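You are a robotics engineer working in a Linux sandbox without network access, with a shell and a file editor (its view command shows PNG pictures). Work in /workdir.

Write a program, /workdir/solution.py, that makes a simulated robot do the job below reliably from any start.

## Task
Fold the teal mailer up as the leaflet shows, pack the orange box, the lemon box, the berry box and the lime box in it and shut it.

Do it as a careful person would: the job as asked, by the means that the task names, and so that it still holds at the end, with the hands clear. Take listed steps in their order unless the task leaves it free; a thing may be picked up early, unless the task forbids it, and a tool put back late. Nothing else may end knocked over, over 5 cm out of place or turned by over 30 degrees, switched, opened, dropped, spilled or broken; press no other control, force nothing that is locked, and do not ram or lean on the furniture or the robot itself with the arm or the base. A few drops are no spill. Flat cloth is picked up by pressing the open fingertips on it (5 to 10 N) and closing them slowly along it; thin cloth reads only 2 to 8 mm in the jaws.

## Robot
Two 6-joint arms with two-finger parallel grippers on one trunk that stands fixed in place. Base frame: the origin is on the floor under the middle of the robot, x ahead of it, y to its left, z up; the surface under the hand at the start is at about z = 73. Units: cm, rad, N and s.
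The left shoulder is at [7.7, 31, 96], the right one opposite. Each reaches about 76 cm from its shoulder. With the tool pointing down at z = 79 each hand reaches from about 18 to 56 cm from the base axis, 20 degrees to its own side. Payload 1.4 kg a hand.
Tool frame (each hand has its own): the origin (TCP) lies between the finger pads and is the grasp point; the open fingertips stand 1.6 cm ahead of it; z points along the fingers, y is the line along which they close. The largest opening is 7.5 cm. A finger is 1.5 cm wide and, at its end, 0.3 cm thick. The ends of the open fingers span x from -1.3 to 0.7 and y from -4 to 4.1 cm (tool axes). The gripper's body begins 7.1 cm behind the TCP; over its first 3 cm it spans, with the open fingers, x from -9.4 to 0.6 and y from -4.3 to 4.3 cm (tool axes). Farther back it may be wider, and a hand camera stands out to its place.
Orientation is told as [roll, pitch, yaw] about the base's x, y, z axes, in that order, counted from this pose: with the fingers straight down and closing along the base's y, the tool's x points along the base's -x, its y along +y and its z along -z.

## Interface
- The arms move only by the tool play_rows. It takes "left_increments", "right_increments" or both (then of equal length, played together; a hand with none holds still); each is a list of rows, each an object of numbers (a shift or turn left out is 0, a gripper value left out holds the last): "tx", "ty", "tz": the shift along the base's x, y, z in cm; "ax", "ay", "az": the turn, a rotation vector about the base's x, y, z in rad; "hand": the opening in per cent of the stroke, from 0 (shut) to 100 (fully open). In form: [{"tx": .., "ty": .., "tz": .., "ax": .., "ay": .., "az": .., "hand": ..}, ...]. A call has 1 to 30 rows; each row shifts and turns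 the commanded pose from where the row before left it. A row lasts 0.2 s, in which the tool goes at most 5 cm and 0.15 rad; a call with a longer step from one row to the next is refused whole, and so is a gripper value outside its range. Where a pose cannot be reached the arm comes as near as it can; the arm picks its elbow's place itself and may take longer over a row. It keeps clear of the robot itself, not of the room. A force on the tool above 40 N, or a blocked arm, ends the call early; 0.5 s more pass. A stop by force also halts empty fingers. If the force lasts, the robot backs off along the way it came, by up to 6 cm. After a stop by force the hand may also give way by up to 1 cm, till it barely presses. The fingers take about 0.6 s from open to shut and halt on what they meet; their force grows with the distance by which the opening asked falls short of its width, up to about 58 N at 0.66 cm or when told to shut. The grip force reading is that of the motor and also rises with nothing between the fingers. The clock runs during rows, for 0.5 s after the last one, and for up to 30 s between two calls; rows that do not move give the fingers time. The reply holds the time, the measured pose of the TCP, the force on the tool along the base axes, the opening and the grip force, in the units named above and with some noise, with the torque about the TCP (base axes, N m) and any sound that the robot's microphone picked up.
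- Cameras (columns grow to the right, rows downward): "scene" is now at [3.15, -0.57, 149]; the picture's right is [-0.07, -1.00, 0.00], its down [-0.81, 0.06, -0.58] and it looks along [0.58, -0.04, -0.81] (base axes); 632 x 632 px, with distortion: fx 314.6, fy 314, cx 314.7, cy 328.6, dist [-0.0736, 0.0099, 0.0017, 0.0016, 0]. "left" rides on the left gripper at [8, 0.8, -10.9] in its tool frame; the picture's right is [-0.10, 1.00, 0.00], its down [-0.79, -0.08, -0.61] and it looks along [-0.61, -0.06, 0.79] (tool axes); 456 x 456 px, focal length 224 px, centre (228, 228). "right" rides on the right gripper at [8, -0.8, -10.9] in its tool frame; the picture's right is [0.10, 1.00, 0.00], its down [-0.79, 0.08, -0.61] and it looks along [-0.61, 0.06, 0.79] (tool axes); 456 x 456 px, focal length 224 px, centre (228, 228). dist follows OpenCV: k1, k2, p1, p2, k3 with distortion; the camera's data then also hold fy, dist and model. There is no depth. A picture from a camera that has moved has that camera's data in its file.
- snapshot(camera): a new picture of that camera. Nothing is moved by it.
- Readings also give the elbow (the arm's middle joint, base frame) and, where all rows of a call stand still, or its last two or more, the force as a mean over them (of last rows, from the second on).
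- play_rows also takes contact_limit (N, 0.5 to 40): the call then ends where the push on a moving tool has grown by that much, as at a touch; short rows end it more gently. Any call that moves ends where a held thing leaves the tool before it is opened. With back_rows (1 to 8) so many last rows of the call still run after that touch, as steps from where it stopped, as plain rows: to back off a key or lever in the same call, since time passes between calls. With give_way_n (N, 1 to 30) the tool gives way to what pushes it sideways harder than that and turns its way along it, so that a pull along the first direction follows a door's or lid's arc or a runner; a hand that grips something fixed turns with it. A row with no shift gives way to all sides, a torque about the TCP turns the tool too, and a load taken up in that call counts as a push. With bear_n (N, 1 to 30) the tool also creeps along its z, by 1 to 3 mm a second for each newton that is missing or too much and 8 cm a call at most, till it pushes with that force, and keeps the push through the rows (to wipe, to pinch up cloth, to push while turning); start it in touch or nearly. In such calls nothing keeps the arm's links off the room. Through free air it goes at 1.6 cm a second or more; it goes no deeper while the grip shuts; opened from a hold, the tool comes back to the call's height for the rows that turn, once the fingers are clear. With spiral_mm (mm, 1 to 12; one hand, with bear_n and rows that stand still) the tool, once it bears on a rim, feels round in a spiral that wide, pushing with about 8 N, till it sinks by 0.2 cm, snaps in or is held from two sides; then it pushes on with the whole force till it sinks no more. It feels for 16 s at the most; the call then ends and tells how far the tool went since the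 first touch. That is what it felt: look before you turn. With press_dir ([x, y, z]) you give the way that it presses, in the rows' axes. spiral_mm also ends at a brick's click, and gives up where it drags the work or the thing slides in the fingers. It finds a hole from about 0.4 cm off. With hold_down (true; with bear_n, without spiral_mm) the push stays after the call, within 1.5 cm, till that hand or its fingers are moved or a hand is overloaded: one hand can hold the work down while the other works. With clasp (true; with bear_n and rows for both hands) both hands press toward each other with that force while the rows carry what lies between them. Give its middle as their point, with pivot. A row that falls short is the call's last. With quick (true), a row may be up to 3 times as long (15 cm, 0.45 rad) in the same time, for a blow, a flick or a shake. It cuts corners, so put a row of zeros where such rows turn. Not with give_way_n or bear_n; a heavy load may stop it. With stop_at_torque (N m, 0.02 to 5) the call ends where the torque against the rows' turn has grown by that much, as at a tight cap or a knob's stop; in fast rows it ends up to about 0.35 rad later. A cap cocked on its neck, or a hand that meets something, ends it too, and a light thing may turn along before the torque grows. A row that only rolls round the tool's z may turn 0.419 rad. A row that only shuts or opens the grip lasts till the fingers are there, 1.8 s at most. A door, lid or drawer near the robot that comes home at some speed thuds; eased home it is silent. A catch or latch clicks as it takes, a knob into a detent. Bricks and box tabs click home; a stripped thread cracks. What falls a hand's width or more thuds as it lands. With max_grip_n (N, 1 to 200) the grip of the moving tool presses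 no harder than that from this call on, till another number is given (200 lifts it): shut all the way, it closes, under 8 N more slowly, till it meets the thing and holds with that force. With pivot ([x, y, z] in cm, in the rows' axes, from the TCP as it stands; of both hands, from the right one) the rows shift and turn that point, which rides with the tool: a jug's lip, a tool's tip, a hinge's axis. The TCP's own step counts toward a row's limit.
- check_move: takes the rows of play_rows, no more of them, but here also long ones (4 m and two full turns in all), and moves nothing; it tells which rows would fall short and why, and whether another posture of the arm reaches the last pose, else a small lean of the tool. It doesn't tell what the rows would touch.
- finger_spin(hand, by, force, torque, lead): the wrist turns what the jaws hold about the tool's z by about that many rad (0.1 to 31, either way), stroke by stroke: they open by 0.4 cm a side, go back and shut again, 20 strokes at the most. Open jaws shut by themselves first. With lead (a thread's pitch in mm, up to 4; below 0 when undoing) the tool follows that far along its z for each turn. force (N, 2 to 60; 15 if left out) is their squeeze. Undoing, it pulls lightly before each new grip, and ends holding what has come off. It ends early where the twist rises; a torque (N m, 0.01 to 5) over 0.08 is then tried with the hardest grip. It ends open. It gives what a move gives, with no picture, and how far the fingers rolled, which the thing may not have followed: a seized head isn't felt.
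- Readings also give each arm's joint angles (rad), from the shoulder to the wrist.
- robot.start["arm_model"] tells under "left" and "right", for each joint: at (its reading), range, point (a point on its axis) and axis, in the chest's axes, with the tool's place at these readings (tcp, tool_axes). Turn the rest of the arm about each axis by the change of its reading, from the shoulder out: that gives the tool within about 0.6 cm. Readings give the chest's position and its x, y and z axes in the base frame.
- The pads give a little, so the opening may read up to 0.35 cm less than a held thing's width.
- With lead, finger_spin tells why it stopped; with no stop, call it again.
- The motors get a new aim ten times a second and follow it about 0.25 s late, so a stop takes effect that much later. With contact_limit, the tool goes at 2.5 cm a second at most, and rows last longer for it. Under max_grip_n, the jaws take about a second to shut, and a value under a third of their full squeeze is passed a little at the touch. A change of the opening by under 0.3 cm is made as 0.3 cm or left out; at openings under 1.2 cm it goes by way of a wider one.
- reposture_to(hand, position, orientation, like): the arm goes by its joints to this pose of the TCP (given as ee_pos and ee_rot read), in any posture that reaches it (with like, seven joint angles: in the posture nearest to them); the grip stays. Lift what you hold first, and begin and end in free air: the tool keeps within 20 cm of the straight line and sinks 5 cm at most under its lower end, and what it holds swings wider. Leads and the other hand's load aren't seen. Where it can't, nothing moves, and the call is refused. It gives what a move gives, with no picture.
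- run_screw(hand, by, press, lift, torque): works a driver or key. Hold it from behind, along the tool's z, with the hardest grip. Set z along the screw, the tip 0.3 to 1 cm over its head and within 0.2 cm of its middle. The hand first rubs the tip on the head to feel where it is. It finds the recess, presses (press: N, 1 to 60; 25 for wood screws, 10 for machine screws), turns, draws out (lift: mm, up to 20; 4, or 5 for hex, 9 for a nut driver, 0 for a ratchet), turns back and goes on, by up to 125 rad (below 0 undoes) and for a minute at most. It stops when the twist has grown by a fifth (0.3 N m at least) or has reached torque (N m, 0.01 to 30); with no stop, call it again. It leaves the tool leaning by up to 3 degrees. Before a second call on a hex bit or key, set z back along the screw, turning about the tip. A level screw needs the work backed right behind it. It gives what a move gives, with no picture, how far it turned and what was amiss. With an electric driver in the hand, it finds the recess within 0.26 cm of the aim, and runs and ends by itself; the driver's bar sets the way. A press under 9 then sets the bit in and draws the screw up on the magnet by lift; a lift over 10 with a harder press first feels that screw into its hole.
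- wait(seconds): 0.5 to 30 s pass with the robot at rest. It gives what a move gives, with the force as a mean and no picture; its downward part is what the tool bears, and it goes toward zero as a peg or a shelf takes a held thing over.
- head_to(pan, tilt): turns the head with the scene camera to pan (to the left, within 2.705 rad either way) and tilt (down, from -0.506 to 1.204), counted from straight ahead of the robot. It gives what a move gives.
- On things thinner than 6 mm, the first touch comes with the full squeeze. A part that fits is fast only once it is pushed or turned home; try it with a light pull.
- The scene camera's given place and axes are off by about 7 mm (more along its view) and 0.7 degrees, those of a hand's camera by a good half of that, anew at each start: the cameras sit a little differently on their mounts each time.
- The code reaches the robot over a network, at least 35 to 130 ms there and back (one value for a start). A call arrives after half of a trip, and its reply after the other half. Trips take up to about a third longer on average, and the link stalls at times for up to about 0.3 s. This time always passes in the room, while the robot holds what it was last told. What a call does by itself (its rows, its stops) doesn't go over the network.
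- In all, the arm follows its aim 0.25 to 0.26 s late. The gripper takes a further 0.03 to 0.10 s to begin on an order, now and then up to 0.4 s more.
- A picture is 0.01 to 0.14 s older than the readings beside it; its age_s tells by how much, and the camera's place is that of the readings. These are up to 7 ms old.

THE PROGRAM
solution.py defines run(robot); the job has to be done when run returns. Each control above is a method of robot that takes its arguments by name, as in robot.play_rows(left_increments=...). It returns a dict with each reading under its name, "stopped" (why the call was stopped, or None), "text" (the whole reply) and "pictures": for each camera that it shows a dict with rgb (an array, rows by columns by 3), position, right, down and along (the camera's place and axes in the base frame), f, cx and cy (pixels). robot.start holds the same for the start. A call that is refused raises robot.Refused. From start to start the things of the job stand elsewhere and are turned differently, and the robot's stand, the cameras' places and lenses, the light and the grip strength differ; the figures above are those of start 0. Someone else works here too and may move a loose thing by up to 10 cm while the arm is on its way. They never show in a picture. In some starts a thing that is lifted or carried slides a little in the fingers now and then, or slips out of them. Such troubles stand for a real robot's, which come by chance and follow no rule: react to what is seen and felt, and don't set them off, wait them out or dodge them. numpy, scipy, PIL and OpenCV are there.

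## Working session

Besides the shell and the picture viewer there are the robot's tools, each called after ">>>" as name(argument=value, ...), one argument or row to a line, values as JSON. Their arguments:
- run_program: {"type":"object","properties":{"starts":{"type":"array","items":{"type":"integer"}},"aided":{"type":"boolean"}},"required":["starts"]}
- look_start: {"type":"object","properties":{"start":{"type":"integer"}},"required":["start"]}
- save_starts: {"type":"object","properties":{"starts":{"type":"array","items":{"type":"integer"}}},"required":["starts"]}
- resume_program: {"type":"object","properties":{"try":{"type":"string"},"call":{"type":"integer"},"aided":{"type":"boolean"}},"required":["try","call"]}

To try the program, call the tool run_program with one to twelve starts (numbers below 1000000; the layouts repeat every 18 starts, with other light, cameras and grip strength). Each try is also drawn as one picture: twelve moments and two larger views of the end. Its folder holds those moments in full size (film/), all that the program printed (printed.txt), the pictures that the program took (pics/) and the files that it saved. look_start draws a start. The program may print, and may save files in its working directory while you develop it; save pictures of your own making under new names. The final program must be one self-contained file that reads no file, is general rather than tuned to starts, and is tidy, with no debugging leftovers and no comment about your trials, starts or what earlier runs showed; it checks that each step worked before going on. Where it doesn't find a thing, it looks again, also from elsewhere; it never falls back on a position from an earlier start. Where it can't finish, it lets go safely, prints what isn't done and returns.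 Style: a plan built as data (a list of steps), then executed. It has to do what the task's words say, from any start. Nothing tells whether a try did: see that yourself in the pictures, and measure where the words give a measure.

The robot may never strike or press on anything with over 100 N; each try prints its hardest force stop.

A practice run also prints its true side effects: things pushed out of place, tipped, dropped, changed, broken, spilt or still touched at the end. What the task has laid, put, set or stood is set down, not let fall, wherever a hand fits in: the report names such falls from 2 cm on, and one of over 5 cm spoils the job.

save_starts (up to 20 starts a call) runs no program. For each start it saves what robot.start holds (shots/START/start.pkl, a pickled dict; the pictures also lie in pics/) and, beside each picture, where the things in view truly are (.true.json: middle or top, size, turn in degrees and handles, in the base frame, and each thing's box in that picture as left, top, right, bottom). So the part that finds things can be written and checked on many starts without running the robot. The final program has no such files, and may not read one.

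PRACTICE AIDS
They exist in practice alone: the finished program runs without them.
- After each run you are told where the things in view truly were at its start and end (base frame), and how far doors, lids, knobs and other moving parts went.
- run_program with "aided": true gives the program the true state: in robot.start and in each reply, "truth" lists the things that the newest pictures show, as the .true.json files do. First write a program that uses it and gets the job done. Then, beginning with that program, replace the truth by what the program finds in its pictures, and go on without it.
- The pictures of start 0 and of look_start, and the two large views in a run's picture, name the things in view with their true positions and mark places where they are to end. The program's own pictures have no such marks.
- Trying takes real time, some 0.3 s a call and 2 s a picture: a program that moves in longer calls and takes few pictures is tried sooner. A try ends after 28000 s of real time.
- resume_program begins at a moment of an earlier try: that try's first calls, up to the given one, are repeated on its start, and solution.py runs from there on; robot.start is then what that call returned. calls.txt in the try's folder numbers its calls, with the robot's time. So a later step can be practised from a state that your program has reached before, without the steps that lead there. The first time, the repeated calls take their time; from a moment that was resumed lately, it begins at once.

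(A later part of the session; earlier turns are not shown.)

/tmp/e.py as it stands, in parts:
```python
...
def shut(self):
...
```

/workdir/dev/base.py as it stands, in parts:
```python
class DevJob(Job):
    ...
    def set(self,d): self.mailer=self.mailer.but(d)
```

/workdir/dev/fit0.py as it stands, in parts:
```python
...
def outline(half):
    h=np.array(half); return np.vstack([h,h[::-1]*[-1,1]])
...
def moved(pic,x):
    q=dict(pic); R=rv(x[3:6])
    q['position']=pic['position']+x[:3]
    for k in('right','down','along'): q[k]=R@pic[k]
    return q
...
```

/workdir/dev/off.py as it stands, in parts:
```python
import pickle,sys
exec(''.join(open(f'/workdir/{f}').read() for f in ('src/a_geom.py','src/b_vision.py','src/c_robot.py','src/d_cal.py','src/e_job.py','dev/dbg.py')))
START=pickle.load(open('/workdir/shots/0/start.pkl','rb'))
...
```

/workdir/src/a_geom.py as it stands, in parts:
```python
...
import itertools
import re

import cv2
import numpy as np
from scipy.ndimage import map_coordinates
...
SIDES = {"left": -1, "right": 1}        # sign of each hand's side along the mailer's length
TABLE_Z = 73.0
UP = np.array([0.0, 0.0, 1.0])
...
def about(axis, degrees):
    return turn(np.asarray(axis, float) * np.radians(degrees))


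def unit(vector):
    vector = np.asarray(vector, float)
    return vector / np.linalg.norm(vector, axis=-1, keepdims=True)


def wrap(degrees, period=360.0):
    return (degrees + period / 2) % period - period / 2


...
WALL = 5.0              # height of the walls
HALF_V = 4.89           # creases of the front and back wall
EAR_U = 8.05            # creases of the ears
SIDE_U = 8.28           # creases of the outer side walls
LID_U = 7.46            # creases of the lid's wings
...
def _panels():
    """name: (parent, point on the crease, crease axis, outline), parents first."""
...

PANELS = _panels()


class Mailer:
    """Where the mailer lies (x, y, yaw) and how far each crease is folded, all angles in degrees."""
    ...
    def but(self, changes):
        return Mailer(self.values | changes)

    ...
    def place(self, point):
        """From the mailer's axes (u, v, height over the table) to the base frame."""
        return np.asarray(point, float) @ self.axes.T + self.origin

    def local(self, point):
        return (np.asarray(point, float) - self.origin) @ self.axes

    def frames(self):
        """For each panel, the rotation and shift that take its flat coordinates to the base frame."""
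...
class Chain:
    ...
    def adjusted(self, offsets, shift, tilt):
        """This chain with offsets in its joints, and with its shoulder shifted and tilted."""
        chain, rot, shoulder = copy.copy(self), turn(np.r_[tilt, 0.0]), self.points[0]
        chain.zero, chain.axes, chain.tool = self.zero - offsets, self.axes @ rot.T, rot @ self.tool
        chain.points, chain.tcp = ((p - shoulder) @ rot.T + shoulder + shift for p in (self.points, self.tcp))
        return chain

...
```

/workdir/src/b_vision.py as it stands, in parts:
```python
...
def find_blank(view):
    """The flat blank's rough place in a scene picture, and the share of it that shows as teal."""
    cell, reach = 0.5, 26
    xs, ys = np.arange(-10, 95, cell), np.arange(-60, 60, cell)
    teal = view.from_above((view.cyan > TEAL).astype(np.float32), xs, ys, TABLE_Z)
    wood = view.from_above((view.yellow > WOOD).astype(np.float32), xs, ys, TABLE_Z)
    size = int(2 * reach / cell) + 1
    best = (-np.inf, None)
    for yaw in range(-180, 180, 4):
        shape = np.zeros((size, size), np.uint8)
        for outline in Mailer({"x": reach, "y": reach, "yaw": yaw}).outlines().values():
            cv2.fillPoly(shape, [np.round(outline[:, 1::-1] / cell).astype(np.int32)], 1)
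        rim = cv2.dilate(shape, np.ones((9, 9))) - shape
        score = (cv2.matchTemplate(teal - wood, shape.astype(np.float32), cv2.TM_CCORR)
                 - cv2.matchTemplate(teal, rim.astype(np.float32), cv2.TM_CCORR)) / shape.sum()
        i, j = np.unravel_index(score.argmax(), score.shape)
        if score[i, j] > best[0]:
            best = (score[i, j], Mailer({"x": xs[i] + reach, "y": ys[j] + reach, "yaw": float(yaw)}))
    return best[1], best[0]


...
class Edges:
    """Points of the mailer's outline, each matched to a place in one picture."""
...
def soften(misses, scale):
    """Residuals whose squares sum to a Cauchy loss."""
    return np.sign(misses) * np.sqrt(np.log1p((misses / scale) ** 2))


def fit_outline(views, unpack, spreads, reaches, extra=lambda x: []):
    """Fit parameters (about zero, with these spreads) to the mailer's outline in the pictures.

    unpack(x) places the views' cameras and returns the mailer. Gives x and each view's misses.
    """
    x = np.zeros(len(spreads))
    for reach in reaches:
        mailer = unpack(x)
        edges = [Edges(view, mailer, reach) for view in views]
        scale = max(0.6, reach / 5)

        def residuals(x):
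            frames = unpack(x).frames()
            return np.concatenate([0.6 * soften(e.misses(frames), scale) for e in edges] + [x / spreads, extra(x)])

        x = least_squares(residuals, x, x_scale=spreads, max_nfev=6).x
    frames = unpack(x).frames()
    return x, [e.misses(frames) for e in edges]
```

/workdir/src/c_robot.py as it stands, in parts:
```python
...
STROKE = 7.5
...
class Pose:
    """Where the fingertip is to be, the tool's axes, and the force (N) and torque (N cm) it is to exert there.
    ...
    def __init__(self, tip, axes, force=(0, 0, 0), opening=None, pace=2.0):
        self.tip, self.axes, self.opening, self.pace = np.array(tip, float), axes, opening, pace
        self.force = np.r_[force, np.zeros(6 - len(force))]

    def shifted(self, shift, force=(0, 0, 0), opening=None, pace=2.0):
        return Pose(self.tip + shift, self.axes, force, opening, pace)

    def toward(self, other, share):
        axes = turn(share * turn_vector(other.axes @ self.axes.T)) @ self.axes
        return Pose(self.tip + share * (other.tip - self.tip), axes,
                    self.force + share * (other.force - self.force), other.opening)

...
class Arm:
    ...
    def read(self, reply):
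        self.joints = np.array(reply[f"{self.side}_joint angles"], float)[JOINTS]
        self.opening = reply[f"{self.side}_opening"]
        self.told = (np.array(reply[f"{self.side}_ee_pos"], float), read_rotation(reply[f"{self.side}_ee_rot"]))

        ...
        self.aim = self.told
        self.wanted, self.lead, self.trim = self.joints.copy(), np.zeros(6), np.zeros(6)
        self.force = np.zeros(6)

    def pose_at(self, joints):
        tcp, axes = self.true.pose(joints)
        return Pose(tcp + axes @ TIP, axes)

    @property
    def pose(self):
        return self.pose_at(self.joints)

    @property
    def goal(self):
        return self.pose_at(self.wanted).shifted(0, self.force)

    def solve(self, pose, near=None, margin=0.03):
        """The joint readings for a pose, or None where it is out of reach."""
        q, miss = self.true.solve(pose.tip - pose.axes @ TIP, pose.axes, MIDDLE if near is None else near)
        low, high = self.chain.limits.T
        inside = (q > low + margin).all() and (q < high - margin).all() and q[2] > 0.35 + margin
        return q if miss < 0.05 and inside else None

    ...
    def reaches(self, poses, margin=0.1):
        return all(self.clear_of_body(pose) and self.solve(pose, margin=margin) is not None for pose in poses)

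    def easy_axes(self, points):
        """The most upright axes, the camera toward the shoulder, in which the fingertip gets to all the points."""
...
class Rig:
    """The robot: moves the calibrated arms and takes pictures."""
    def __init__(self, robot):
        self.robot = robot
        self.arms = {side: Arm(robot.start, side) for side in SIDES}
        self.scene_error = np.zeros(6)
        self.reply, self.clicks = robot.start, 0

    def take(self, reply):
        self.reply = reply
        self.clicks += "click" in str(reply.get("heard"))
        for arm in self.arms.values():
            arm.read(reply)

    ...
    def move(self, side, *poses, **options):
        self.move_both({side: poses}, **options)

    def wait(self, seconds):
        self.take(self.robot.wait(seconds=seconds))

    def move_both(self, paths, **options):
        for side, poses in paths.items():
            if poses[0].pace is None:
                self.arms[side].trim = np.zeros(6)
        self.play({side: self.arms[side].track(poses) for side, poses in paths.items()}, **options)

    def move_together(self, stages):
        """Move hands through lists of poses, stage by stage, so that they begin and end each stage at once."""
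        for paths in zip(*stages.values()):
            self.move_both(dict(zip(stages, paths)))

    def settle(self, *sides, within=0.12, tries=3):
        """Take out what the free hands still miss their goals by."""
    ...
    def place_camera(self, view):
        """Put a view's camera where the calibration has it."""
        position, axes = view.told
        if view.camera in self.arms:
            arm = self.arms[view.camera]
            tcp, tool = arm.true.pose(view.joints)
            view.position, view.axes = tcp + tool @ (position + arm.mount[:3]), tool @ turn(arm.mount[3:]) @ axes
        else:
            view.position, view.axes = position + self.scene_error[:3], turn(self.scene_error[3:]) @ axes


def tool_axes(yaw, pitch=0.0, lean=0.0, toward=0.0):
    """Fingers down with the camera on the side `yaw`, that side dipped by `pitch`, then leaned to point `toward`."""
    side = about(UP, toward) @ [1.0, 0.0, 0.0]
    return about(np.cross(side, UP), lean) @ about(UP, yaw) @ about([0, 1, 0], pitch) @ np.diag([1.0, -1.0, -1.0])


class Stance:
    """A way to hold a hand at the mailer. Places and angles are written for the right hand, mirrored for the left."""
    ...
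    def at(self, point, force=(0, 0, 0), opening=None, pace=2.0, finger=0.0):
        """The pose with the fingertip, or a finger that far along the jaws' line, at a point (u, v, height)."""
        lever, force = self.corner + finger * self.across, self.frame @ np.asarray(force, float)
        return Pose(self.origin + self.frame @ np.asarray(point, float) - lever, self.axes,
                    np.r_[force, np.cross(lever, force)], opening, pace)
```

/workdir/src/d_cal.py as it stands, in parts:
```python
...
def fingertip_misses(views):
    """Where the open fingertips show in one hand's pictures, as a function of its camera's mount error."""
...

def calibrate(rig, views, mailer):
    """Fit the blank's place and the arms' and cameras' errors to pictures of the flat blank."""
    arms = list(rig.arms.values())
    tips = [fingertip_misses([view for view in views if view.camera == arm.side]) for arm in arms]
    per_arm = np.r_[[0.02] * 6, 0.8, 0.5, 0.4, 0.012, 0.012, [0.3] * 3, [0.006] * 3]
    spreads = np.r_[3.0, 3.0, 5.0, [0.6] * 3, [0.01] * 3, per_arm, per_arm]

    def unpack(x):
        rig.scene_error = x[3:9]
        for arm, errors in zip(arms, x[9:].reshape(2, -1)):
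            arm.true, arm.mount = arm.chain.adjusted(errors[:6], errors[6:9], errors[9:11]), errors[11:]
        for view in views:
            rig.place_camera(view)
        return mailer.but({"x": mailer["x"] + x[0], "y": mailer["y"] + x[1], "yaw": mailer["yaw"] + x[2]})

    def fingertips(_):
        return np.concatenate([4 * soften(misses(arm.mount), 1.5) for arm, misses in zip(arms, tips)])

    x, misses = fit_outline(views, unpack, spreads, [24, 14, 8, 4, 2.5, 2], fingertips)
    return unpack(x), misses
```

View /tmp/g.png

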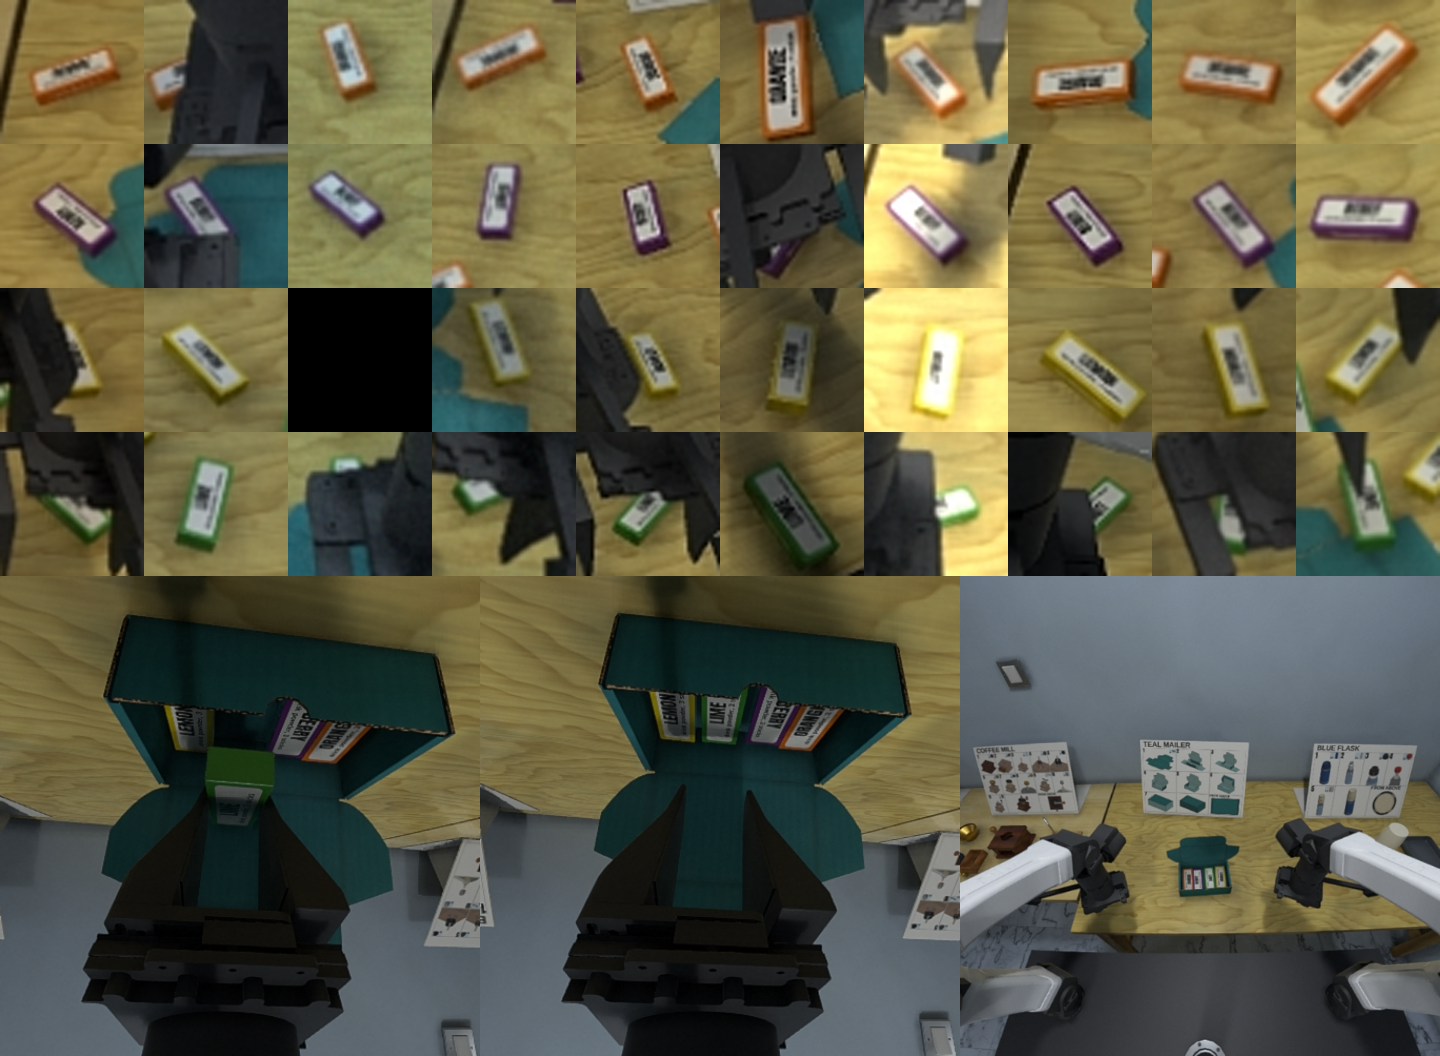

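```bash
cd /workdir; df -h . | tail -1; du -sh runs; mkdir -p old; cp -r src dev old/; cat > src/e_job.py <<'E'


# ---------------------------------------------------------------- poses at the mailer

OTHER = {"left": "right", "right": "left"}
CENTRE = np.array([0.0, 6.0, 0.15])     # middle of the flat blank's upper face
FOLLOW = 0.8                            # share of the fingers' way that a blank dragged by them goes
GAP = 7.8                               # between the open fingertips

# Where a hand holds the card down: spot (u, v), stance, opening, force.
ON_FLOOR_FRONT = ((6, -3), (0, 38, 33, 90), 0, 15)
ON_FLOOR_BACK = ((6, 1.5), (0, 35, 12, 90), 0, 15)
ON_FLOOR_INSIDE = ((3.3, 0), (-90, 34, 16, 180), 0, 14)
ON_SIDE_FLAP = ((17.3, 0), (0, 38, 0, 90), STROKE, 22)

# Ways of a fingertip along a panel's outer face: crease angle, u, v, clearance, stance.
UNDER_LID = [(0, 8.6, 14.5, 0, -90, 0, 55, 180), (15, 8.3, 14.5, 0, -90, 0, 58, 180),
             (50, 8.3, 14, 0, -90, 0, 60, 180), (80, 8.3, 13.5, 0.1, -90, -5, 55, 180),
             (100, 8.3, 13, 0.1, -90, -5, 50, 180), (125, 8.3, 13, 0, -90, 0, 45, 180)]
BEHIND_BACK = [(62, 5, 11, 1.2, -90, -14, 60, 180), (90, 5, 11, 0.4, -90, -5, 55, 180),
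               (125, 5, 11, 0.2, -90, 0, 45, 180), (151, 5, 11, 0.1, -90, 10, 35, 180)]
BEHIND_FRONT = [(15, 5.5, -9.5, 0.75, 0, 35, 28, 90), (45, 5.5, -9.2, 0.7, 0, 35, 28, 90),
                (65, 5.5, -8.9, 0.45, 0, 35, 25, 90), (90, 5.5, -8.7, 0.35, 0, 35, 20, 90),
                (130, 5.5, -8.7, 0.3, 0, 35, 15, 90), (156, 5.5, -8.8, 0.2, 0, 35, 15, 90)]
BEHIND_EAR = {
    "back": [(-22, 11.6, 5.9, 0.5, 187, -31, 8, -90), (0, 11.6, 5.9, 0.4, 187, -31, 8, -90),
             (25, 11.6, 6.2, 0.4, 187, -31, -8, -90), (60, 11.6, 6.5, 0.3, 187, -29, -27, -90),
             (90, 11.6, 6.3, 0.3, 187, -27, -31, -90), (136, 11.6, 5.7, 0.4, 187, -24, -31, -90)],
    "front": [(-22, 11.6, -5.9, 0.5, 187, -24, 22, 90), (0, 11.6, -5.9, 0.4, 187, -24, 22, 90),
              (25, 11.6, -6.2, 0.4, 187, -24, 18, 90), (60, 11.6, -6.5, 0.3, 187, -24, 10, 90),
              (90, 11.6, -6.3, 0.3, 187, -24, 5, 90), (136, 11.6, -5.7, 0.4, 187, -24, 0, 90)]}
BEHIND_WALL = {"front": [(angle, 6, -8.6, 0.3, 0, 35, 20, 90) for angle in (55, 94)],
               "back": [(angle, 5.5, 8.9, 0.3, -90, -5, 55, 180) for angle in (55, 94)]}

# Rolling a side over: outer wall's angle, inner wall's angle to it, way along the inner wall, clearance,
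# pitch, lean, and room between the second finger and the outer wall (jaws shut where it is below 0).
ROLL = [(3, 22, 1.9, 0.5, 0, 50, -9), (20, 32, 2.1, 0.35, 0, 50, -9), (50, 42, 2.6, 0.25, 8, 54, -9),
        (78, 55, 3.0, 0.15, 22, 52, -9), (81, 58, 3.05, 0.14, 24, 49, 0.6), (93, 72, 3.3, 0.1, 34, 36, 0.6),
        (92, 95, 3.3, 0.1, 38, 18, 0.1), (90, 125, 3.5, 0.1, 38, 3, 0), (90, 150, 3.9, 0.05, 38, 0, 0),
        (90, 162, 3.9, 0, 38, 0, 0)]


def stays(angle):
    """The angle that a crease springs back to from this one."""
    return 0.6 * (angle - 15)


def outside(mailer, side, panel, u, v, clear):
    """A point off a panel's outer face and the direction into that face, as the hand on that side sees them."""
    rot, shift = mailer.frames()[panel]
    mirror = np.array([SIDES[side], 1, 1])
    point = mailer.local(rot @ (np.array([u, v, -clear]) * mirror) + shift)
    return point * mirror, rot[:, 2] @ mailer.axes * mirror


def arc(mailer, side, panel, keys, first, last, stiffness=0.0):
    """Poses of a fingertip that follows a panel from one crease angle to another.

    It leans on the panel as hard as a crease of that stiffness (N cm per degree) pushes back.
    """
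    keys, poses, (_, crease, axis, _) = np.array(keys, float), [], PANELS[panel]
    for angle in np.linspace(first, last, 2 + int(abs(last - first) / 5)):
        u, v, clear, *stance = (np.interp(angle, keys[:, 0], column) for column in keys.T[1:])
        point, inward = outside(mailer.but({panel: angle}), side, panel, u, v, clear)
        point[2] = max(point[2], 0.4)
        lever = np.linalg.norm(np.cross([SIDES[side] * u, v, 0] - crease, axis))
        push = stiffness * max(angle - max(mailer[panel], stays(angle)), 0) / lever
        poses.append(Stance(mailer, side, *stance).at(point, push * inward, opening=0, pace=0.8))
    return poses


def roll_pose(mailer, side, outer, fold, along, clear, pitch, lean, room):
    """One finger on the inner side wall; the other one, once the jaws are open, outside the outer wall."""
    folded = mailer.but({f"{side} outer": outer, f"{side} rim": fold / 2, f"{side} inner": fold / 2})
    point, inward = outside(folded, side, f"{side} inner", 13.76 + along, -1.0, clear)
    point[2] = max(point[2], 0.3)
    gap = 0 if room < 0 else (SIDE_U + 0.1 + room - point[0]) / np.cos(np.radians(lean))
    return Stance(mailer, side, -90, pitch, lean, 180).at(point, inward * min(0.9, 0.3 + outer / 120), gap, 0.7, -gap / 2)


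def flap_grip(mailer, side, panel, opening=0, pitch=45):
    """The jaws on both faces of a wing, or of the tuck flap."""
    upright = mailer.but({"back": 90, "lid": 0, panel: 0})
    u, height, pitch = (4.8, 16.66, 41) if panel == "tuck" else (LID_U + 2.1, 10.6, pitch)
    pose = Stance(upright, side, 0, pitch).at([u, HALF_V, height])
    (rot0, shift0), (rot, shift) = upright.frames()[panel], mailer.frames()[panel]
    return Pose(rot @ rot0.T @ (pose.tip - shift0) + shift, rot @ rot0.T @ pose.axes, opening=opening)


def straddle(mailer, side, panel, spot, stance, clear=0.1, least=0.0, force=0.0):
    """One finger at a spot on the outer face of a wing or the tuck flap, the other one on the lid."""
    stance = Stance(mailer, side, *stance)
    if panel != "tuck":
        stance.corner = -stance.corner
    point, _ = outside(mailer, side, panel, *spot, clear)
    rot, shift = mailer.frames()["lid"]
    gap = ((shift - stance.origin - stance.frame @ point) @ rot[:, 2] - 0.1) / (stance.across @ rot[:, 2])
    gap = max(gap, least)
    return stance.at(point, force * unit([0, HALF_V, WALL - 2] - point * [0, 1, 1]), gap, 0.7, -gap / 2)


def over_wing(mailer, side, wing, lid, clear=0.15, least=0.0):
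    folded, stance = mailer.but({f"{side} wing": wing, "lid": lid}), (20, 42, np.clip(lid + 10, 10, 52), 90)
    return straddle(folded, side, f"{side} wing", (LID_U + 2.7, 17.2 - lid / 60), stance, clear, least)


def over_tuck(mailer, lid, tuck, along=3.1, **options):
    return straddle(mailer.but({"lid": lid, "tuck": tuck}), "right", "tuck", (1.5, 19.47 + along), (0, 45, 32, 90), **options)


def on_lid(mailer, lid, u, force=0.0):
    point, inward = outside(mailer.but({"lid": lid}), "left", "lid", u, 17.4, 0.15)
    return Stance(mailer, "left", 0, 51).at(point, force * inward, 0, 0.6)


def on_side_wall(mailer, side, opening=0):
    return Stance(mailer, side, -90, 43).at([EAR_U, -1.8, 3.4], opening=opening)


def box_grip(bottom, axes, pitch, height=0.8):
    """The jaws across a box with this middle of its underside and these axes, the camera toward its x."""
    hand = axes @ tool_axes(0, pitch)
    return Pose(bottom + axes @ [0.4, 0, height] - 0.55 * min(pitch / 10, 1) * hand[:, 0], hand)


# ---------------------------------------------------------------- folding

class Folder(Watcher):
    """Slides the mailer about and folds its creases."""

    def approach(self, paths, **options):
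        """Swing hands to the first poses of their paths, see that the mailer is still there, and go on."""
        self.rig.move_both({side: [path[0].swung()] for side, path in paths.items()}, **options)
        if not self.touching:
            self.confirm()
        self.touching |= set(paths)
        self.rig.move_both({side: path[1:] for side, path in paths.items()})
        self.rig.settle(*paths)

    def withdraw(self, *sides, opening=None):
        """Ease off, back the hands out along their fingers and take them to their lookouts."""
        goals = {side: self.rig.arms[side].goal for side in sides}
        self.rig.move_both({side: [goal.shifted(0, opening=opening)] * (3 if opening else 1)
                            + [goal.shifted(0.4 * UP), goal.shifted(0.4 * UP).backed(8)] for side, goal in goals.items()})
        self.touching -= set(sides)
        self.look_out(*sides)

    @contextmanager
    def holding(self, side, spot, stance, opening, force):
        """Keep the card down with one hand."""
        stance, spot = Stance(self.mailer, side, *stance), np.r_[spot, 0.15]
        self.approach({side: [stance.at(spot, opening=opening).backed(8), stance.at(spot + UP)]})
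        self.rig.move(side, stance.at(spot, -2 * UP, pace=0.4), stance.at(spot, -force * UP))
        yield
        self.withdraw(side)

    def stroke(self, goal, spots):
        """Press fingertips on these spots of the card and slide it toward a goal; it follows only in part."""
        mailer, ways = self.mailer, {}
        centre, swing = mailer.place(CENTRE), wrap(goal["yaw"] - mailer["yaw"])
        for side, spot in spots.items():
            way = [centre + t * (goal.place(CENTRE) - centre) + about(UP, t * swing) @ (mailer.place(spot) - centre)
                   for t in np.linspace(0, 1 / FOLLOW, 7)]
            axes = self.rig.arms[side].easy_axes(way) if mailer["back"] < 10 else Stance(mailer, side, 0, 38).axes
            ways[side] = [Pose(point - (0.55 * axes[:, 0] if axes[2, 0] < -0.1 else 0), axes, opening=0) for point in way]
        self.approach({side: [way[0].shifted(7 * UP, opening=0), way[0].shifted(UP)] for side, way in ways.items()})
        self.rig.move_together({side: (
            [way[0].shifted(0, -2 * UP, pace=0.4), way[0].shifted(0, -8 * UP)],
            [b.shifted(0, -8 * UP + 3.5 * unit(b.tip - a.tip), pace=1.0) for a, b in zip(way, way[1:])],
            [way[-1].shifted(0, -8 * UP), way[-1], way[-1].shifted(7 * UP)]) for side, way in ways.items()})
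        self.touching.clear()

    def slide(self, place):
        """Take the mailer one stroke nearer to one of its working places."""
        mailer, final = self.mailer, self.table.places[place]
        if mailer["right outer"] > 45:
            self.approach({"right": [on_side_wall(mailer, "right", 3.5).backed(7), on_side_wall(mailer, "right", 3.5)]})
            self.rig.move("right", *[on_side_wall(mailer, "right")] * 6, max_grip_n=15)
            self.rig.move("right", on_side_wall(final, "right").shifted(0, pace=0.7))
            self.rig.settle("right")
            self.withdraw("right", opening=3)
            goal = final
        else:
            goal = next_stop(mailer, final)
            swing, shift = wrap(goal["yaw"] - mailer["yaw"]), goal.place(CENTRE) - mailer.place(CENTRE)
            if mailer["back"] > 10:
                spots = {side: np.array([16.8 * sign, 0, 0.15]) for side, sign in SIDES.items()}
            elif np.linalg.norm(shift) > 4:
                side = "left" if (mailer.place(CENTRE) + shift / 2)[1] > 0 else "right"
                near = mailer.local([34, -6 * SIDES[side], TABLE_Z] - shift) - CENTRE
                spots = {side: CENTRE + near * [1, 1, 0] * min(1, 5 / np.linalg.norm(near))}
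            else:
                across = about(UP, -90 - mailer["yaw"] - swing / FOLLOW / 2)[:, 0]
                spots = {side: CENTRE + min(11, on_card(sign * across) - 1.5) * sign * across for side, sign in SIDES.items()}
            self.stroke(goal, spots)
        self.mailer = mailer.but({key: goal[key] for key in PLACE})

    def lift_edge(self, side, panel, crease, way, length, least=8, target=45):
        """Raise a flat panel's edge: one finger stands on the card, the other one carries the edge round it.

        crease is the point (u, v) of the crease to work at, way the direction (degrees) from there to the edge.
        """
        rig, arm, first = self.rig, self.rig.arms[side], np.clip(self.mailer[panel], 0, 15)
        out, gap, press = about(UP, way)[:, 0], GAP - 0.8, 14
        behind = gap - length * np.cos(np.radians(first))
        anchor, rate = np.r_[crease, 0.1] - behind * out, length / (length + behind)

        def pose(roll, gap, force, share=0.0, opening=None, lift=0.0, pace=2.0):
            """The hand rolled about the standing finger; the other one takes a share of the force."""
            along = np.cos(np.radians(roll - 1.2)) * out + np.sin(np.radians(roll - 1.2)) * UP
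            stance = Stance(self.mailer, side, 0 if way else -90, max(pitch, np.interp(roll, (5, 25), (0, 28))), roll - 1.2, way)
            return stance.at(anchor + lift * UP + share * gap * along, -force * UP, opening, pace, out.sum() * gap * (share - 0.5))

        for pitch in range(least, 40, 4):
            if arm.reaches(pose(roll, GAP, 0, lift=lift) for roll in (0, 10, 20, 30) for lift in (0, 6)):
                break
        self.approach({side: [pose(0, GAP, 0, opening=STROKE, lift=6), pose(0, GAP, 0, lift=0.7)]}, max_grip_n=9)
        rig.move(side, pose(0, GAP, 2, 0.5, pace=0.3), pose(0, GAP, press / 2, 0.3), pose(0, GAP, press, 0.3))
        rig.move(side, *[pose(0, gap, press, 0.3, gap - 2.8)] * 7)
        for angles in np.array_split(np.arange(first + 3, target + 1, 3.0), 3):
            path = []
            for angle in angles:
                roll = rate * (angle - first)
                gap = behind * np.cos(np.radians(roll)) + length * np.cos(np.radians(angle - roll))
                path.append(pose(roll, gap, min(press + roll, 21), 0, gap - 2.8))
            rig.move(side, *path, holding=True)
            if arm.opening < gap - 2.2:
                break
        else:
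            rig.wait(4)
        roll = min(roll, rate * max(stays(target) - first, 0))
        rig.move(side, pose(roll, gap, press), pose(roll, GAP, 6, 0, STROKE), pose(roll, GAP, 3), pose(roll, GAP, 0, lift=0.5),
                 pose(roll, GAP, 0, lift=4), pose(0, GAP, 0, lift=6))
        self.touching.clear()

    def sweep(self, side, panel, keys, stiffness, dwell, entry, mailer=None):
        """Push a panel past its place, let the crease set, and ease it back; entry lists offsets to come in by."""
        mailer, frame = mailer or self.mailer, Stance(self.mailer, side).frame
        top = keys[-1][0]
        way = arc(mailer, side, panel, keys, max(keys[0][0], mailer[panel] - 20), top, stiffness)
        self.approach({side: [way[0].shifted(frame @ offset, opening=0) for offset in entry]})
        self.rig.move(side, *way)
        self.rig.wait(dwell)
        way = arc(mailer, side, panel, keys, top, max(keys[0][0], stays(top) - 8))
        self.rig.move(side, *way, *(way[-1].shifted(frame @ offset) for offset in entry[::-1]))

    def raise_back(self):
        """Slip a finger in under the raised wing and bring up the back wall by the lid."""
        stance = Stance(self.mailer, "right", -90, 0, 55, 180)
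        with self.holding("left", *ON_FLOOR_FRONT):
            self.approach({"right": [stance.at([14.5, 14.5, 6], opening=0), stance.at([13.5, 14.5, 1])]})
            self.rig.move("right", stance.at([13.5, 14.5, 0.25], -UP, pace=0.4), stance.at([11, 14.5, 0.25], -UP, pace=0.6),
                          *arc(self.mailer, "right", "back", UNDER_LID, 0, 125, 0.15))
            self.rig.wait(6)
            self.rig.move("right", *arc(self.mailer, "right", "back", UNDER_LID, 125, 56))
            self.withdraw("right")

    def crease_back(self):
        with self.holding("left", *ON_SIDE_FLAP):
            self.sweep("right", "back", BEHIND_BACK, 0.15, 10, [(10, 1, 5), (4, 0.5, 1)])
            self.look_out("right")

    def crease_front(self):
        with self.holding("left", *ON_FLOOR_BACK):
            self.sweep("right", "front", BEHIND_FRONT, 0.15, 10, [(0, -1.8, 6), (0, -1.5, 0)])
            self.look_out("right")

    def crease_ears(self, side):
        with self.holding(OTHER[side], *ON_SIDE_FLAP):
            for wall, keys in BEHIND_EAR.items():
                ear = f"{side} {wall} ear"
                if self.mailer[ear] < EAR_STANDS:
                    self.sweep(side, ear, keys, 0.045, 7, [(5.5, 0, 6.5), (2.5, 0, 1.5)], self.mailer.but({wall: 88}))
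            self.look_out(side)

    def right_wall(self, wall):
        """Push a wall that leans outward upright again."""
        way = arc(self.mailer, "right", wall, BEHIND_WALL[wall], 58, 94, 0.15)
        self.approach({"right": [way[0].backed(7), way[0]]})
        self.rig.move("right", *way)
        self.rig.wait(3)
        self.rig.move("right", *arc(self.mailer, "right", wall, BEHIND_WALL[wall], 94, 60))
        self.withdraw("right")

    def take_flaps(self, flaps, **options):
        """Shut the jaws lightly on wings or the tuck flap."""
        grips = {side: flap_grip(self.mailer, side, panel, 4, **options) for side, panel in flaps.items()}
        self.approach({side: [grip.backed(6), grip] for side, grip in grips.items()})
        self.rig.move_both({side: [grip.shifted(0, opening=0)] * 6 for side, grip in grips.items()}, max_grip_n=8)

    def flatten_wing(self, side):
        wing = f"{side} wing"
        grips = [flap_grip(self.mailer.but({wing: angle, "back": back}), side, wing, pitch=40)
                 for angle, back in ((0, 85), (-20, 91), (0, 88))]
        self.take_flaps({side: wing}, pitch=40)
        self.rig.move(side, *grips[:2])
        self.rig.wait(4)
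        self.rig.move(side, grips[2])
        self.withdraw(side, opening=3)

    def latch_side(self, side):
        """Roll a side wall up and over the ears, squeeze it flat and press its tabs into the floor."""
        rig, mailer = self.rig, self.mailer
        low, top = Stance(mailer, side, -90, 0, 50, 180), Stance(mailer, side)
        with self.holding(OTHER[side], *ON_FLOOR_INSIDE):
            self.approach({side: [low.at([21.5, -1, 6], opening=0), low.at([20.5, -1, 1])]}, max_grip_n=10)
            rig.move(side, low.at([20, -1, 0.3], -0.5 * UP, pace=0.4), low.at([17, -1, 0.3], -0.5 * UP, pace=0.6))
            for first, last in zip(ROLL, ROLL[1:]):
                keys = [last] if first[-1] < 0 <= last[-1] else np.linspace(first, last, 6)[1:]
                rig.move(side, *(roll_pose(mailer, side, *key) for key in keys))
            _, v, height = mailer.local(rig.arms[side].pose.tip)
            squeeze = Pose(mailer.place([EAR_U * SIDES[side], v, height]), rig.arms[side].goal.axes)
            for grip, down in ((22, -3), (6, 9)):
                rig.move(side, *[squeeze.shifted(0, -down * UP, opening=0)] * 6, max_grip_n=grip)
            rig.move(side, squeeze, *[squeeze.shifted(0, opening=2.5)] * 3, squeeze.backed(7))
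            rim = np.array([7.75, 0, 5.25])
            self.approach({side: [top.at(rim + 4 * UP, opening=0), top.at(rim + UP)]})
            rig.move(side, top.at(rim, -2 * UP, pace=0.4), *[top.at(rim, -10 * UP)] * 3)
            self.withdraw(side)

    def crease_wings(self):
        """Take both wings and fold them in turn, so that each hand steadies the mailer for the other."""
        rig, last = self.rig, [self.mailer[f"{side} wing"] for side in SIDES]
        self.take_flaps({side: f"{side} wing" for side in SIDES})
        for angles in ((45, 45), (45, 110), (45, 62), (110, 50), (62, 62)):
            rig.move_both({side: [flap_grip(self.mailer.but({f"{side} wing": angle}), side, f"{side} wing")
                                  for angle in np.linspace(start, end, 8)[1:]] for side, start, end in zip(SIDES, last, angles)})
            if max(angles) > 100:
                rig.wait(6)
            last = angles
        self.withdraw(*SIDES, opening=3)

    def crease_tuck(self):
        rig, mailer = self.rig, self.mailer

        def grips(first, last):
            return [flap_grip(mailer.but({"lid": lid, "tuck": tuck}), "right", "tuck") for lid, tuck in np.linspace(first, last, 10)]

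        self.approach({"left": [on_side_wall(mailer, "left", 3).backed(6), on_side_wall(mailer, "left", 3)]})
        rig.move("left", *[on_side_wall(mailer, "left")] * 6, max_grip_n=15)
        self.take_flaps({"right": "tuck"})
        rig.move("right", *grips((mailer["lid"], mailer["tuck"]), (-25, 97)))
        rig.wait(8)
        rig.move("right", *grips((-25, 97), (-5, 60))[::3])
        self.withdraw("right", opening=3)
        self.withdraw("left", opening=3)

    def lower_lid(self):
        """Squeeze the wings in, bring the lid down till they are inside, and press it on so that it stays half shut."""
        rig, mailer, lid = self.rig, self.mailer, self.mailer["lid"]
        aside = {side: mailer.axes[:, 0] * 5 * sign for side, sign in SIDES.items()}
        first = {side: over_wing(mailer, side, mailer[f"{side} wing"], lid, 0.9, 3.8) for side in SIDES}
        self.approach({side: [pose.shifted(aside[side] + UP, opening=pose.opening), pose] for side, pose in first.items()})
        rig.move_both({side: [over_wing(mailer, side, wing, lid, 0.1, 3.3) for wing in np.linspace(mailer[f"{side} wing"], 101, 6)]
                       for side in SIDES})
        rig.move_both({side: [over_wing(mailer, side, 101, angle) for angle in np.linspace(lid, 53, 9)[1:]] for side in SIDES})
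        away = {side: over_wing(mailer, side, 88, 50, 0.5, 3.5) for side in SIDES}
        leave = {side: [pose, pose.shifted(aside[side] + 3 * UP), pose.shifted(aside[side] + 9 * UP)] for side, pose in away.items()}
        rig.move("left", *leave["left"])
        rig.move("left", on_lid(mailer, 50, 5).shifted(4 * UP, opening=0), on_lid(mailer, 45, 5), on_lid(mailer, 54, 5, 1))
        rig.move("right", *leave["right"])
        self.look_out("right")
        rig.move("left", on_lid(mailer, 62, 5, 1), on_lid(mailer, 69, 5, 1))
        rig.wait(3)
        rig.move("left", *(on_lid(mailer, angle, 5) for angle in (60, 48, 38)))
        self.withdraw("left")

    def tuck_in(self):
        """With one hand behind the mailer, bend the tuck flap back and lead it down behind the front wall."""
        rig, mailer, arm = self.rig, self.mailer, self.rig.arms["right"]
        lid, tuck, stop = mailer["lid"], mailer["tuck"], Stance(mailer, "left", 22, 54)
        behind = [stop.at([10, 7.5, 9], opening=0), stop.at([4, 7, 3.6]), stop.at([-0.7, 6.5, 3.4])]
        self.approach({"left": behind})
        rig.move("left", stop.at([-0.7, 5.3, 3.4], pace=0.5))
        first = over_tuck(mailer, lid, tuck, clear=0.6, least=5.5)
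        self.approach({"right": [first.shifted(mailer.axes @ [5, 0, 6], opening=first.opening), first.shifted(3 * UP), first]})
        rig.move("right", *(over_tuck(mailer, np.interp(angle, (tuck, 124), (lid, 54)), angle,
                                      least=np.interp(angle, (85, 110), (5, 0)), force=min((angle - tuck) / 30, 1.9))
                            for angle in np.linspace(tuck, 124, 8)))
        extra = -UP
        for angles in ((58, 122), (63, 119), (67, 116), (71, 112), (73, 109)):
            pose = over_tuck(mailer, *angles, force=1.7)
            pose.force[:3] += extra
            rig.move("right", pose)
            extra = np.clip(extra + 1.3 * (pose.tip - arm.pose.tip), -3, 3)
        pose = over_tuck(mailer, 73, 100, along=2.6)
        rig.move("right", pose.shifted(0, extra * UP, pose.opening), pose.shifted(0, extra * UP, pose.opening + 1.5))
        self.withdraw("right")
        rig.move("left", *behind[::-1])
        self.touching.clear()

    def press_lid(self):
        mailer = self.mailer
        first = on_lid(mailer, mailer["lid"] - 8, 0)
        self.approach({"left": [first.shifted(6 * UP, opening=0), first]})
        self.rig.move("left", *(on_lid(mailer, max(lid, mailer["lid"]), 0, force) for lid, force in ((76, 1), (83, 2), (90, 4), (90, 6))))
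        self.rig.wait(5)
        self.rig.move("left", on_lid(mailer, 90, 0), on_lid(mailer, 90, 0).shifted(7 * UP))
        self.touching.clear()


def on_card(direction):
    """How far the flat blank reaches from its middle in a direction."""
    outlines = [outline[:, :2].astype(np.float32) for *_, outline in PANELS.values()]
    for reach in np.arange(5, 14, 0.5):
        point = tuple((CENTRE + reach * direction)[:2])
        if max(cv2.pointPolygonTest(outline, point, True) for outline in outlines) < -0.4:
            break
    return reach


def next_stop(mailer, final):
    """Where one stroke is to take the blank: toward its place first, then round."""
    swing, shift = np.clip(wrap(final["yaw"] - mailer["yaw"]), -35, 35), final.place(CENTRE) - mailer.place(CENTRE)
    if np.linalg.norm(shift) > 4 and mailer["back"] < 10:
        swing, shift = 0, shift * min(1, 10 / np.linalg.norm(shift))
    turned = mailer.but({"yaw": mailer["yaw"] + swing})
    x, y, _ = turned.origin + mailer.place(CENTRE) + shift - turned.place(CENTRE)
    return turned.but({"x": x, "y": y})
E
python - <<'E'
s=open('/workdir/src/c_robot.py').read()
s=s.replace('''    def toward(self, other, share):''','''    def backed(self, way):
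        return self.shifted(-way * self.axes[:, 2], opening=self.opening)

    def swung(self):
        return self.shifted(0, opening=self.opening, pace=None)

    def toward(self, other, share):''')
s=s.replace("np.array(tip, float), axes, opening, pace\n        self.force = np.r_[force, np.zeros(6 - len(force))]","np.array(tip, float), axes, opening, pace\n        self.force = np.r_[force, np.zeros(6 - len(force))]")
open('/workdir/src/c_robot.py','w').write(s)
s=open('/workdir/src/a_geom.py').read()
s=s.replace("import re\n","import re\nfrom collections import namedtuple\nfrom contextlib import contextmanager\n")
s=s.replace("PANELS = _panels()\n",'PANELS = _panels()\nPLACE = ("x", "y", "yaw")\n')
open('/workdir/src/a_geom.py','w').write(s)
E
```

```text
/dev/vda        252G  2.0G   80G   3% /
519M	runs
```

```bash
cd /workdir; python - <<'E'
s=open('src/d_cal.py').read()
a=s.index('def calibrate')
s=s[:a]+'''def calibrate(rig, sightings):
    """Fit the arms' and cameras' errors to pictures of the flat blank; gives the blank's last place.

    Each sighting is a list of the blank's rough place and the views of it there.
    """
    arms, views = list(rig.arms.values()), [view for _, *views in sightings for view in views]
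    tips = [fingertip_misses([view for view in views if view.camera == arm.side]) for arm in arms]
    per_arm = np.r_[[0.02] * 6, 0.8, 0.5, 0.4, 0.012, 0.012, [0.3] * 3, [0.006] * 3]
    spreads = np.r_[[0.6] * 3, [0.01] * 3, per_arm, per_arm, [3.0, 3.0, 5.0] * len(sightings)]

    def unpack(x):
        rig.errors = x[:40]
        for arm, errors in zip(arms, x[6:40].reshape(2, -1)):
            arm.true, arm.mount = arm.chain.adjusted(errors[:6], errors[6:9], errors[9:11]), errors[11:]
        for view in views:
            rig.place_camera(view)
        return [mailer.moved(PLACE, shift) for (mailer, *views), shift in zip(sightings, x[40:].reshape(-1, 3)) for _ in views]

    def fingertips(_):
        return np.concatenate([4 * soften(misses(arm.mount), 1.5) for arm, misses in zip(arms, tips)])

    reaches = [8, 4, 2.5, 2] if rig.errors.any() else [24, 14, 8, 4, 2.5, 2]
    x, misses = fit_outline(views, unpack, np.r_[rig.errors, np.zeros(len(spreads) - 40)], spreads, reaches, fingertips)
    return unpack(x)[-1], misses
'''
open('src/d_cal.py','w').write(s)
s=open('src/b_vision.py').read()
a=s.index('def fit_outline')
s=s[:a]+'''def fit_outline(views, unpack, x, spreads, reaches, extra=lambda x: []):
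    """Fit parameters x (about zero, with these spreads) to the mailer's outline in the pictures.

    unpack(x) places the views' cameras and returns the mailer for each view. Gives x and each view's misses.
    """
    def misses(x):
        mailers = unpack(x)
        frames = {id(mailer): mailer.frames() for mailer in set(mailers)}
        return [e.misses(frames[id(mailer)]) for e, mailer in zip(edges, mailers)]

    def residuals(x):
        return np.concatenate([0.6 * soften(miss, max(0.6, reach / 5)) for miss in misses(x)] + [x / spreads, extra(x)])

    for reach in reaches:
        edges = [Edges(view, mailer, reach) for view, mailer in zip(views, unpack(x))]
        x = least_squares(residuals, x, x_scale=spreads, max_nfev=6).x
    return x, misses(x)
'''
open('src/b_vision.py','w').write(s)
s=open('src/a_geom.py').read()
s=s.replace('''    @property
    def axes(self):''','''    def moved(self, keys, steps):
        return self.but({key: self[key] + step for key, step in zip(keys, steps)})

    @property
    def axes(self):''')
open('src/a_geom.py','w').write(s)
s=open('src/c_robot.py').read()
s=s.replace("self.scene_error = np.zeros(6)","self.errors = np.zeros(40)          # of the scene camera and of both arms, as calibrated").replace("self.scene_error[:3]","self.errors[:3]").replace("self.scene_error[3:]","self.errors[3:6]")
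s=s.replace("[np.round(outline","[np.round(outline")
open('src/c_robot.py','w').write(s)
s=open('src/d_cal.py').read()
s=s.replace("[mailer.moved(PLACE, shift) for (mailer, *views), shift in zip(sightings, x[40:].reshape(-1, 3)) for _ in views]","[moved for (mailer, *seen), shift in zip(sightings, x[40:].reshape(-1, 3))\n                for moved in [mailer.moved(PLACE, shift)] * len(seen)]")
open('src/d_cal.py','w').write(s)
E
cat > dev/rec.py <<'E'


import pickle, time, base64
TRUTH={}; BOXT={}; REC=[]
SHORT={'front wall':'front','back wall':'back','lid':'lid','tuck flap':'tuck'}
for _s in SIDES:
    SHORT.update({f'{_s} front ear':f'{_s} front ear',f'{_s} back ear':f'{_s} back ear',f'{_s} outer wall':f'{_s} outer',f'{_s} wall top':f'{_s} rim',f'{_s} inner wall':f'{_s} inner',f'{_s} lid wing':f'{_s} wing'})
def truth_of(reply):
    v={}
    for t in reply.get('truth') or []:
        if t['name']=='teal mailer': v.update(x=t['centre'][0],y=t['centre'][1],yaw=t['yaw'],tilt=t['tilt'])
        elif t['name'][12:] in SHORT: v[SHORT[t['name'][12:]]]=t['now']
        elif t['name'].endswith(' box'): BOXT[t['name'][:-4]]=(*t['centre'],t['yaw'],t['tilt'])
    return v
def ab(k): return ''.join(w[0] for w in k.split()) if ' ' in k else k
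def brief(v): return ' '.join(f'{ab(k)}={x:.{1 if k in "xy" else 0}f}' for k,x in v.items() if abs(x)>=2 or k=='y')
class Counting:
    def __init__(s,robot,n): s.robot,s.n,s.start,s.Refused=robot,n,robot.start,robot.Refused
    def __getattr__(s,k):
        f=getattr(s.robot,k)
        def g(**kw):
            s.n+=1; r=f(**kw); TRUTH.update(truth_of(r)); s.last=r
            if r.get('stopped') and 'left the tool' not in r['stopped']: print('   STOP',s.n,r['text'][r['text'].find('out of reach'):][:170] if 'reach' in r['stopped'] else r['stopped'][:90])
            if r.get('heard'): print('   heard',r['heard'])
            return r
        return g
TAG=['']
_look=Rig.look
def look(self,camera):
    v=_look(self,camera); p=self.robot.last['pictures'][camera]
    with open('rec.pkl','ab') as f:
        pickle.dump(dict(tag=TAG[0],n=self.robot.n,camera=camera,pic={k:x for k,x in p.items() if k!='rgb'},png=cv2.imencode('.png',p['rgb'])[1],joints=v.joints,told=v.told,
            position=v.position,axes=v.axes,truth=dict(TRUTH),seen=list(truth_of(self.robot.last)),boxes=dict(BOXT),errors=self.errors,
            tool={h:(a.pose.tip,a.pose.axes,a.opening) for h,a in self.arms.items()}),f)
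    return v
Rig.look=look
E
cat > /tmp/e.py <<'E'
def run(robot):
    robot=Counting(robot,0); rig=Rig(robot); t0=time.process_time()
    pickle.dump({k:v for k,v in robot.start.items() if k!='pictures'},open('start.pkl','wb'))
    def rest(*sides): rig.move_both({s:[Pose([28,-36*SIDES[s],99],tool_axes(-135*SIDES[s]),opening=STROKE,pace=None)] for s in sides})
    rig.take(robot.head_to(pan=0,tilt=1.0)); rest(*SIDES)
    TAG[0]='first'; sv=rig.look('scene'); m,sc=find_blank(sv); views=[sv]
    c=m.place(CENTRE); virt=Mailer({'x':np.clip(c[0]-6,35,41),'y':np.clip(c[1],-8,8),'yaw':-90})
    for h in SIDES:
        for u,v,z,*st in ((0,0,17,-90,0,0,0),(5,10,12,-90,0,10,0),(10,0,12,30,20,0,0),(6,-2,11,-120,0,25,180)):
            p=Stance(virt,h,*st).at([u,v,z],opening=STROKE,pace=None)
            if rig.arms[h].solve(p) is None: print('skip',h,u,v); continue
            rig.move(h,p); views.append(rig.look(h))
        rest(h)
    m,mi=calibrate(rig,[[m,*views]])
    print(round(sc,2),[(len(k),round(float(np.median(abs(k))),2)) for k in mi],brief(m.values),'truth',brief(TRUTH),round(time.process_time()-t0))
    TAG[0]='cal'; rig.look('scene')
    for name,(x,y,z,yaw,_) in list(BOXT.items()):
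        h='left' if y>0 else 'right'
        for pitch,half in itertools.product((37,24,12),(0,180)):
            p=box_grip(np.array([x,y,TABLE_Z]),about(UP,yaw+half),pitch).shifted(7*UP,opening=6.5,pace=None)
            if rig.arms[h].reaches([p]) and abs((p.tip+p.axes@[8,0,-12.5])[1])<41:
                rig.move(h,p); TAG[0]='box '+name; rig.look(h); rest(h); break
E
echo "class Watcher: pass" > /tmp/w.py; cat src/[a-d]_*.py /tmp/w.py src/e_job.py dev/rec.py /tmp/e.py > solution.py; python -m py_compile solution.py
```

```text
(no output)
```

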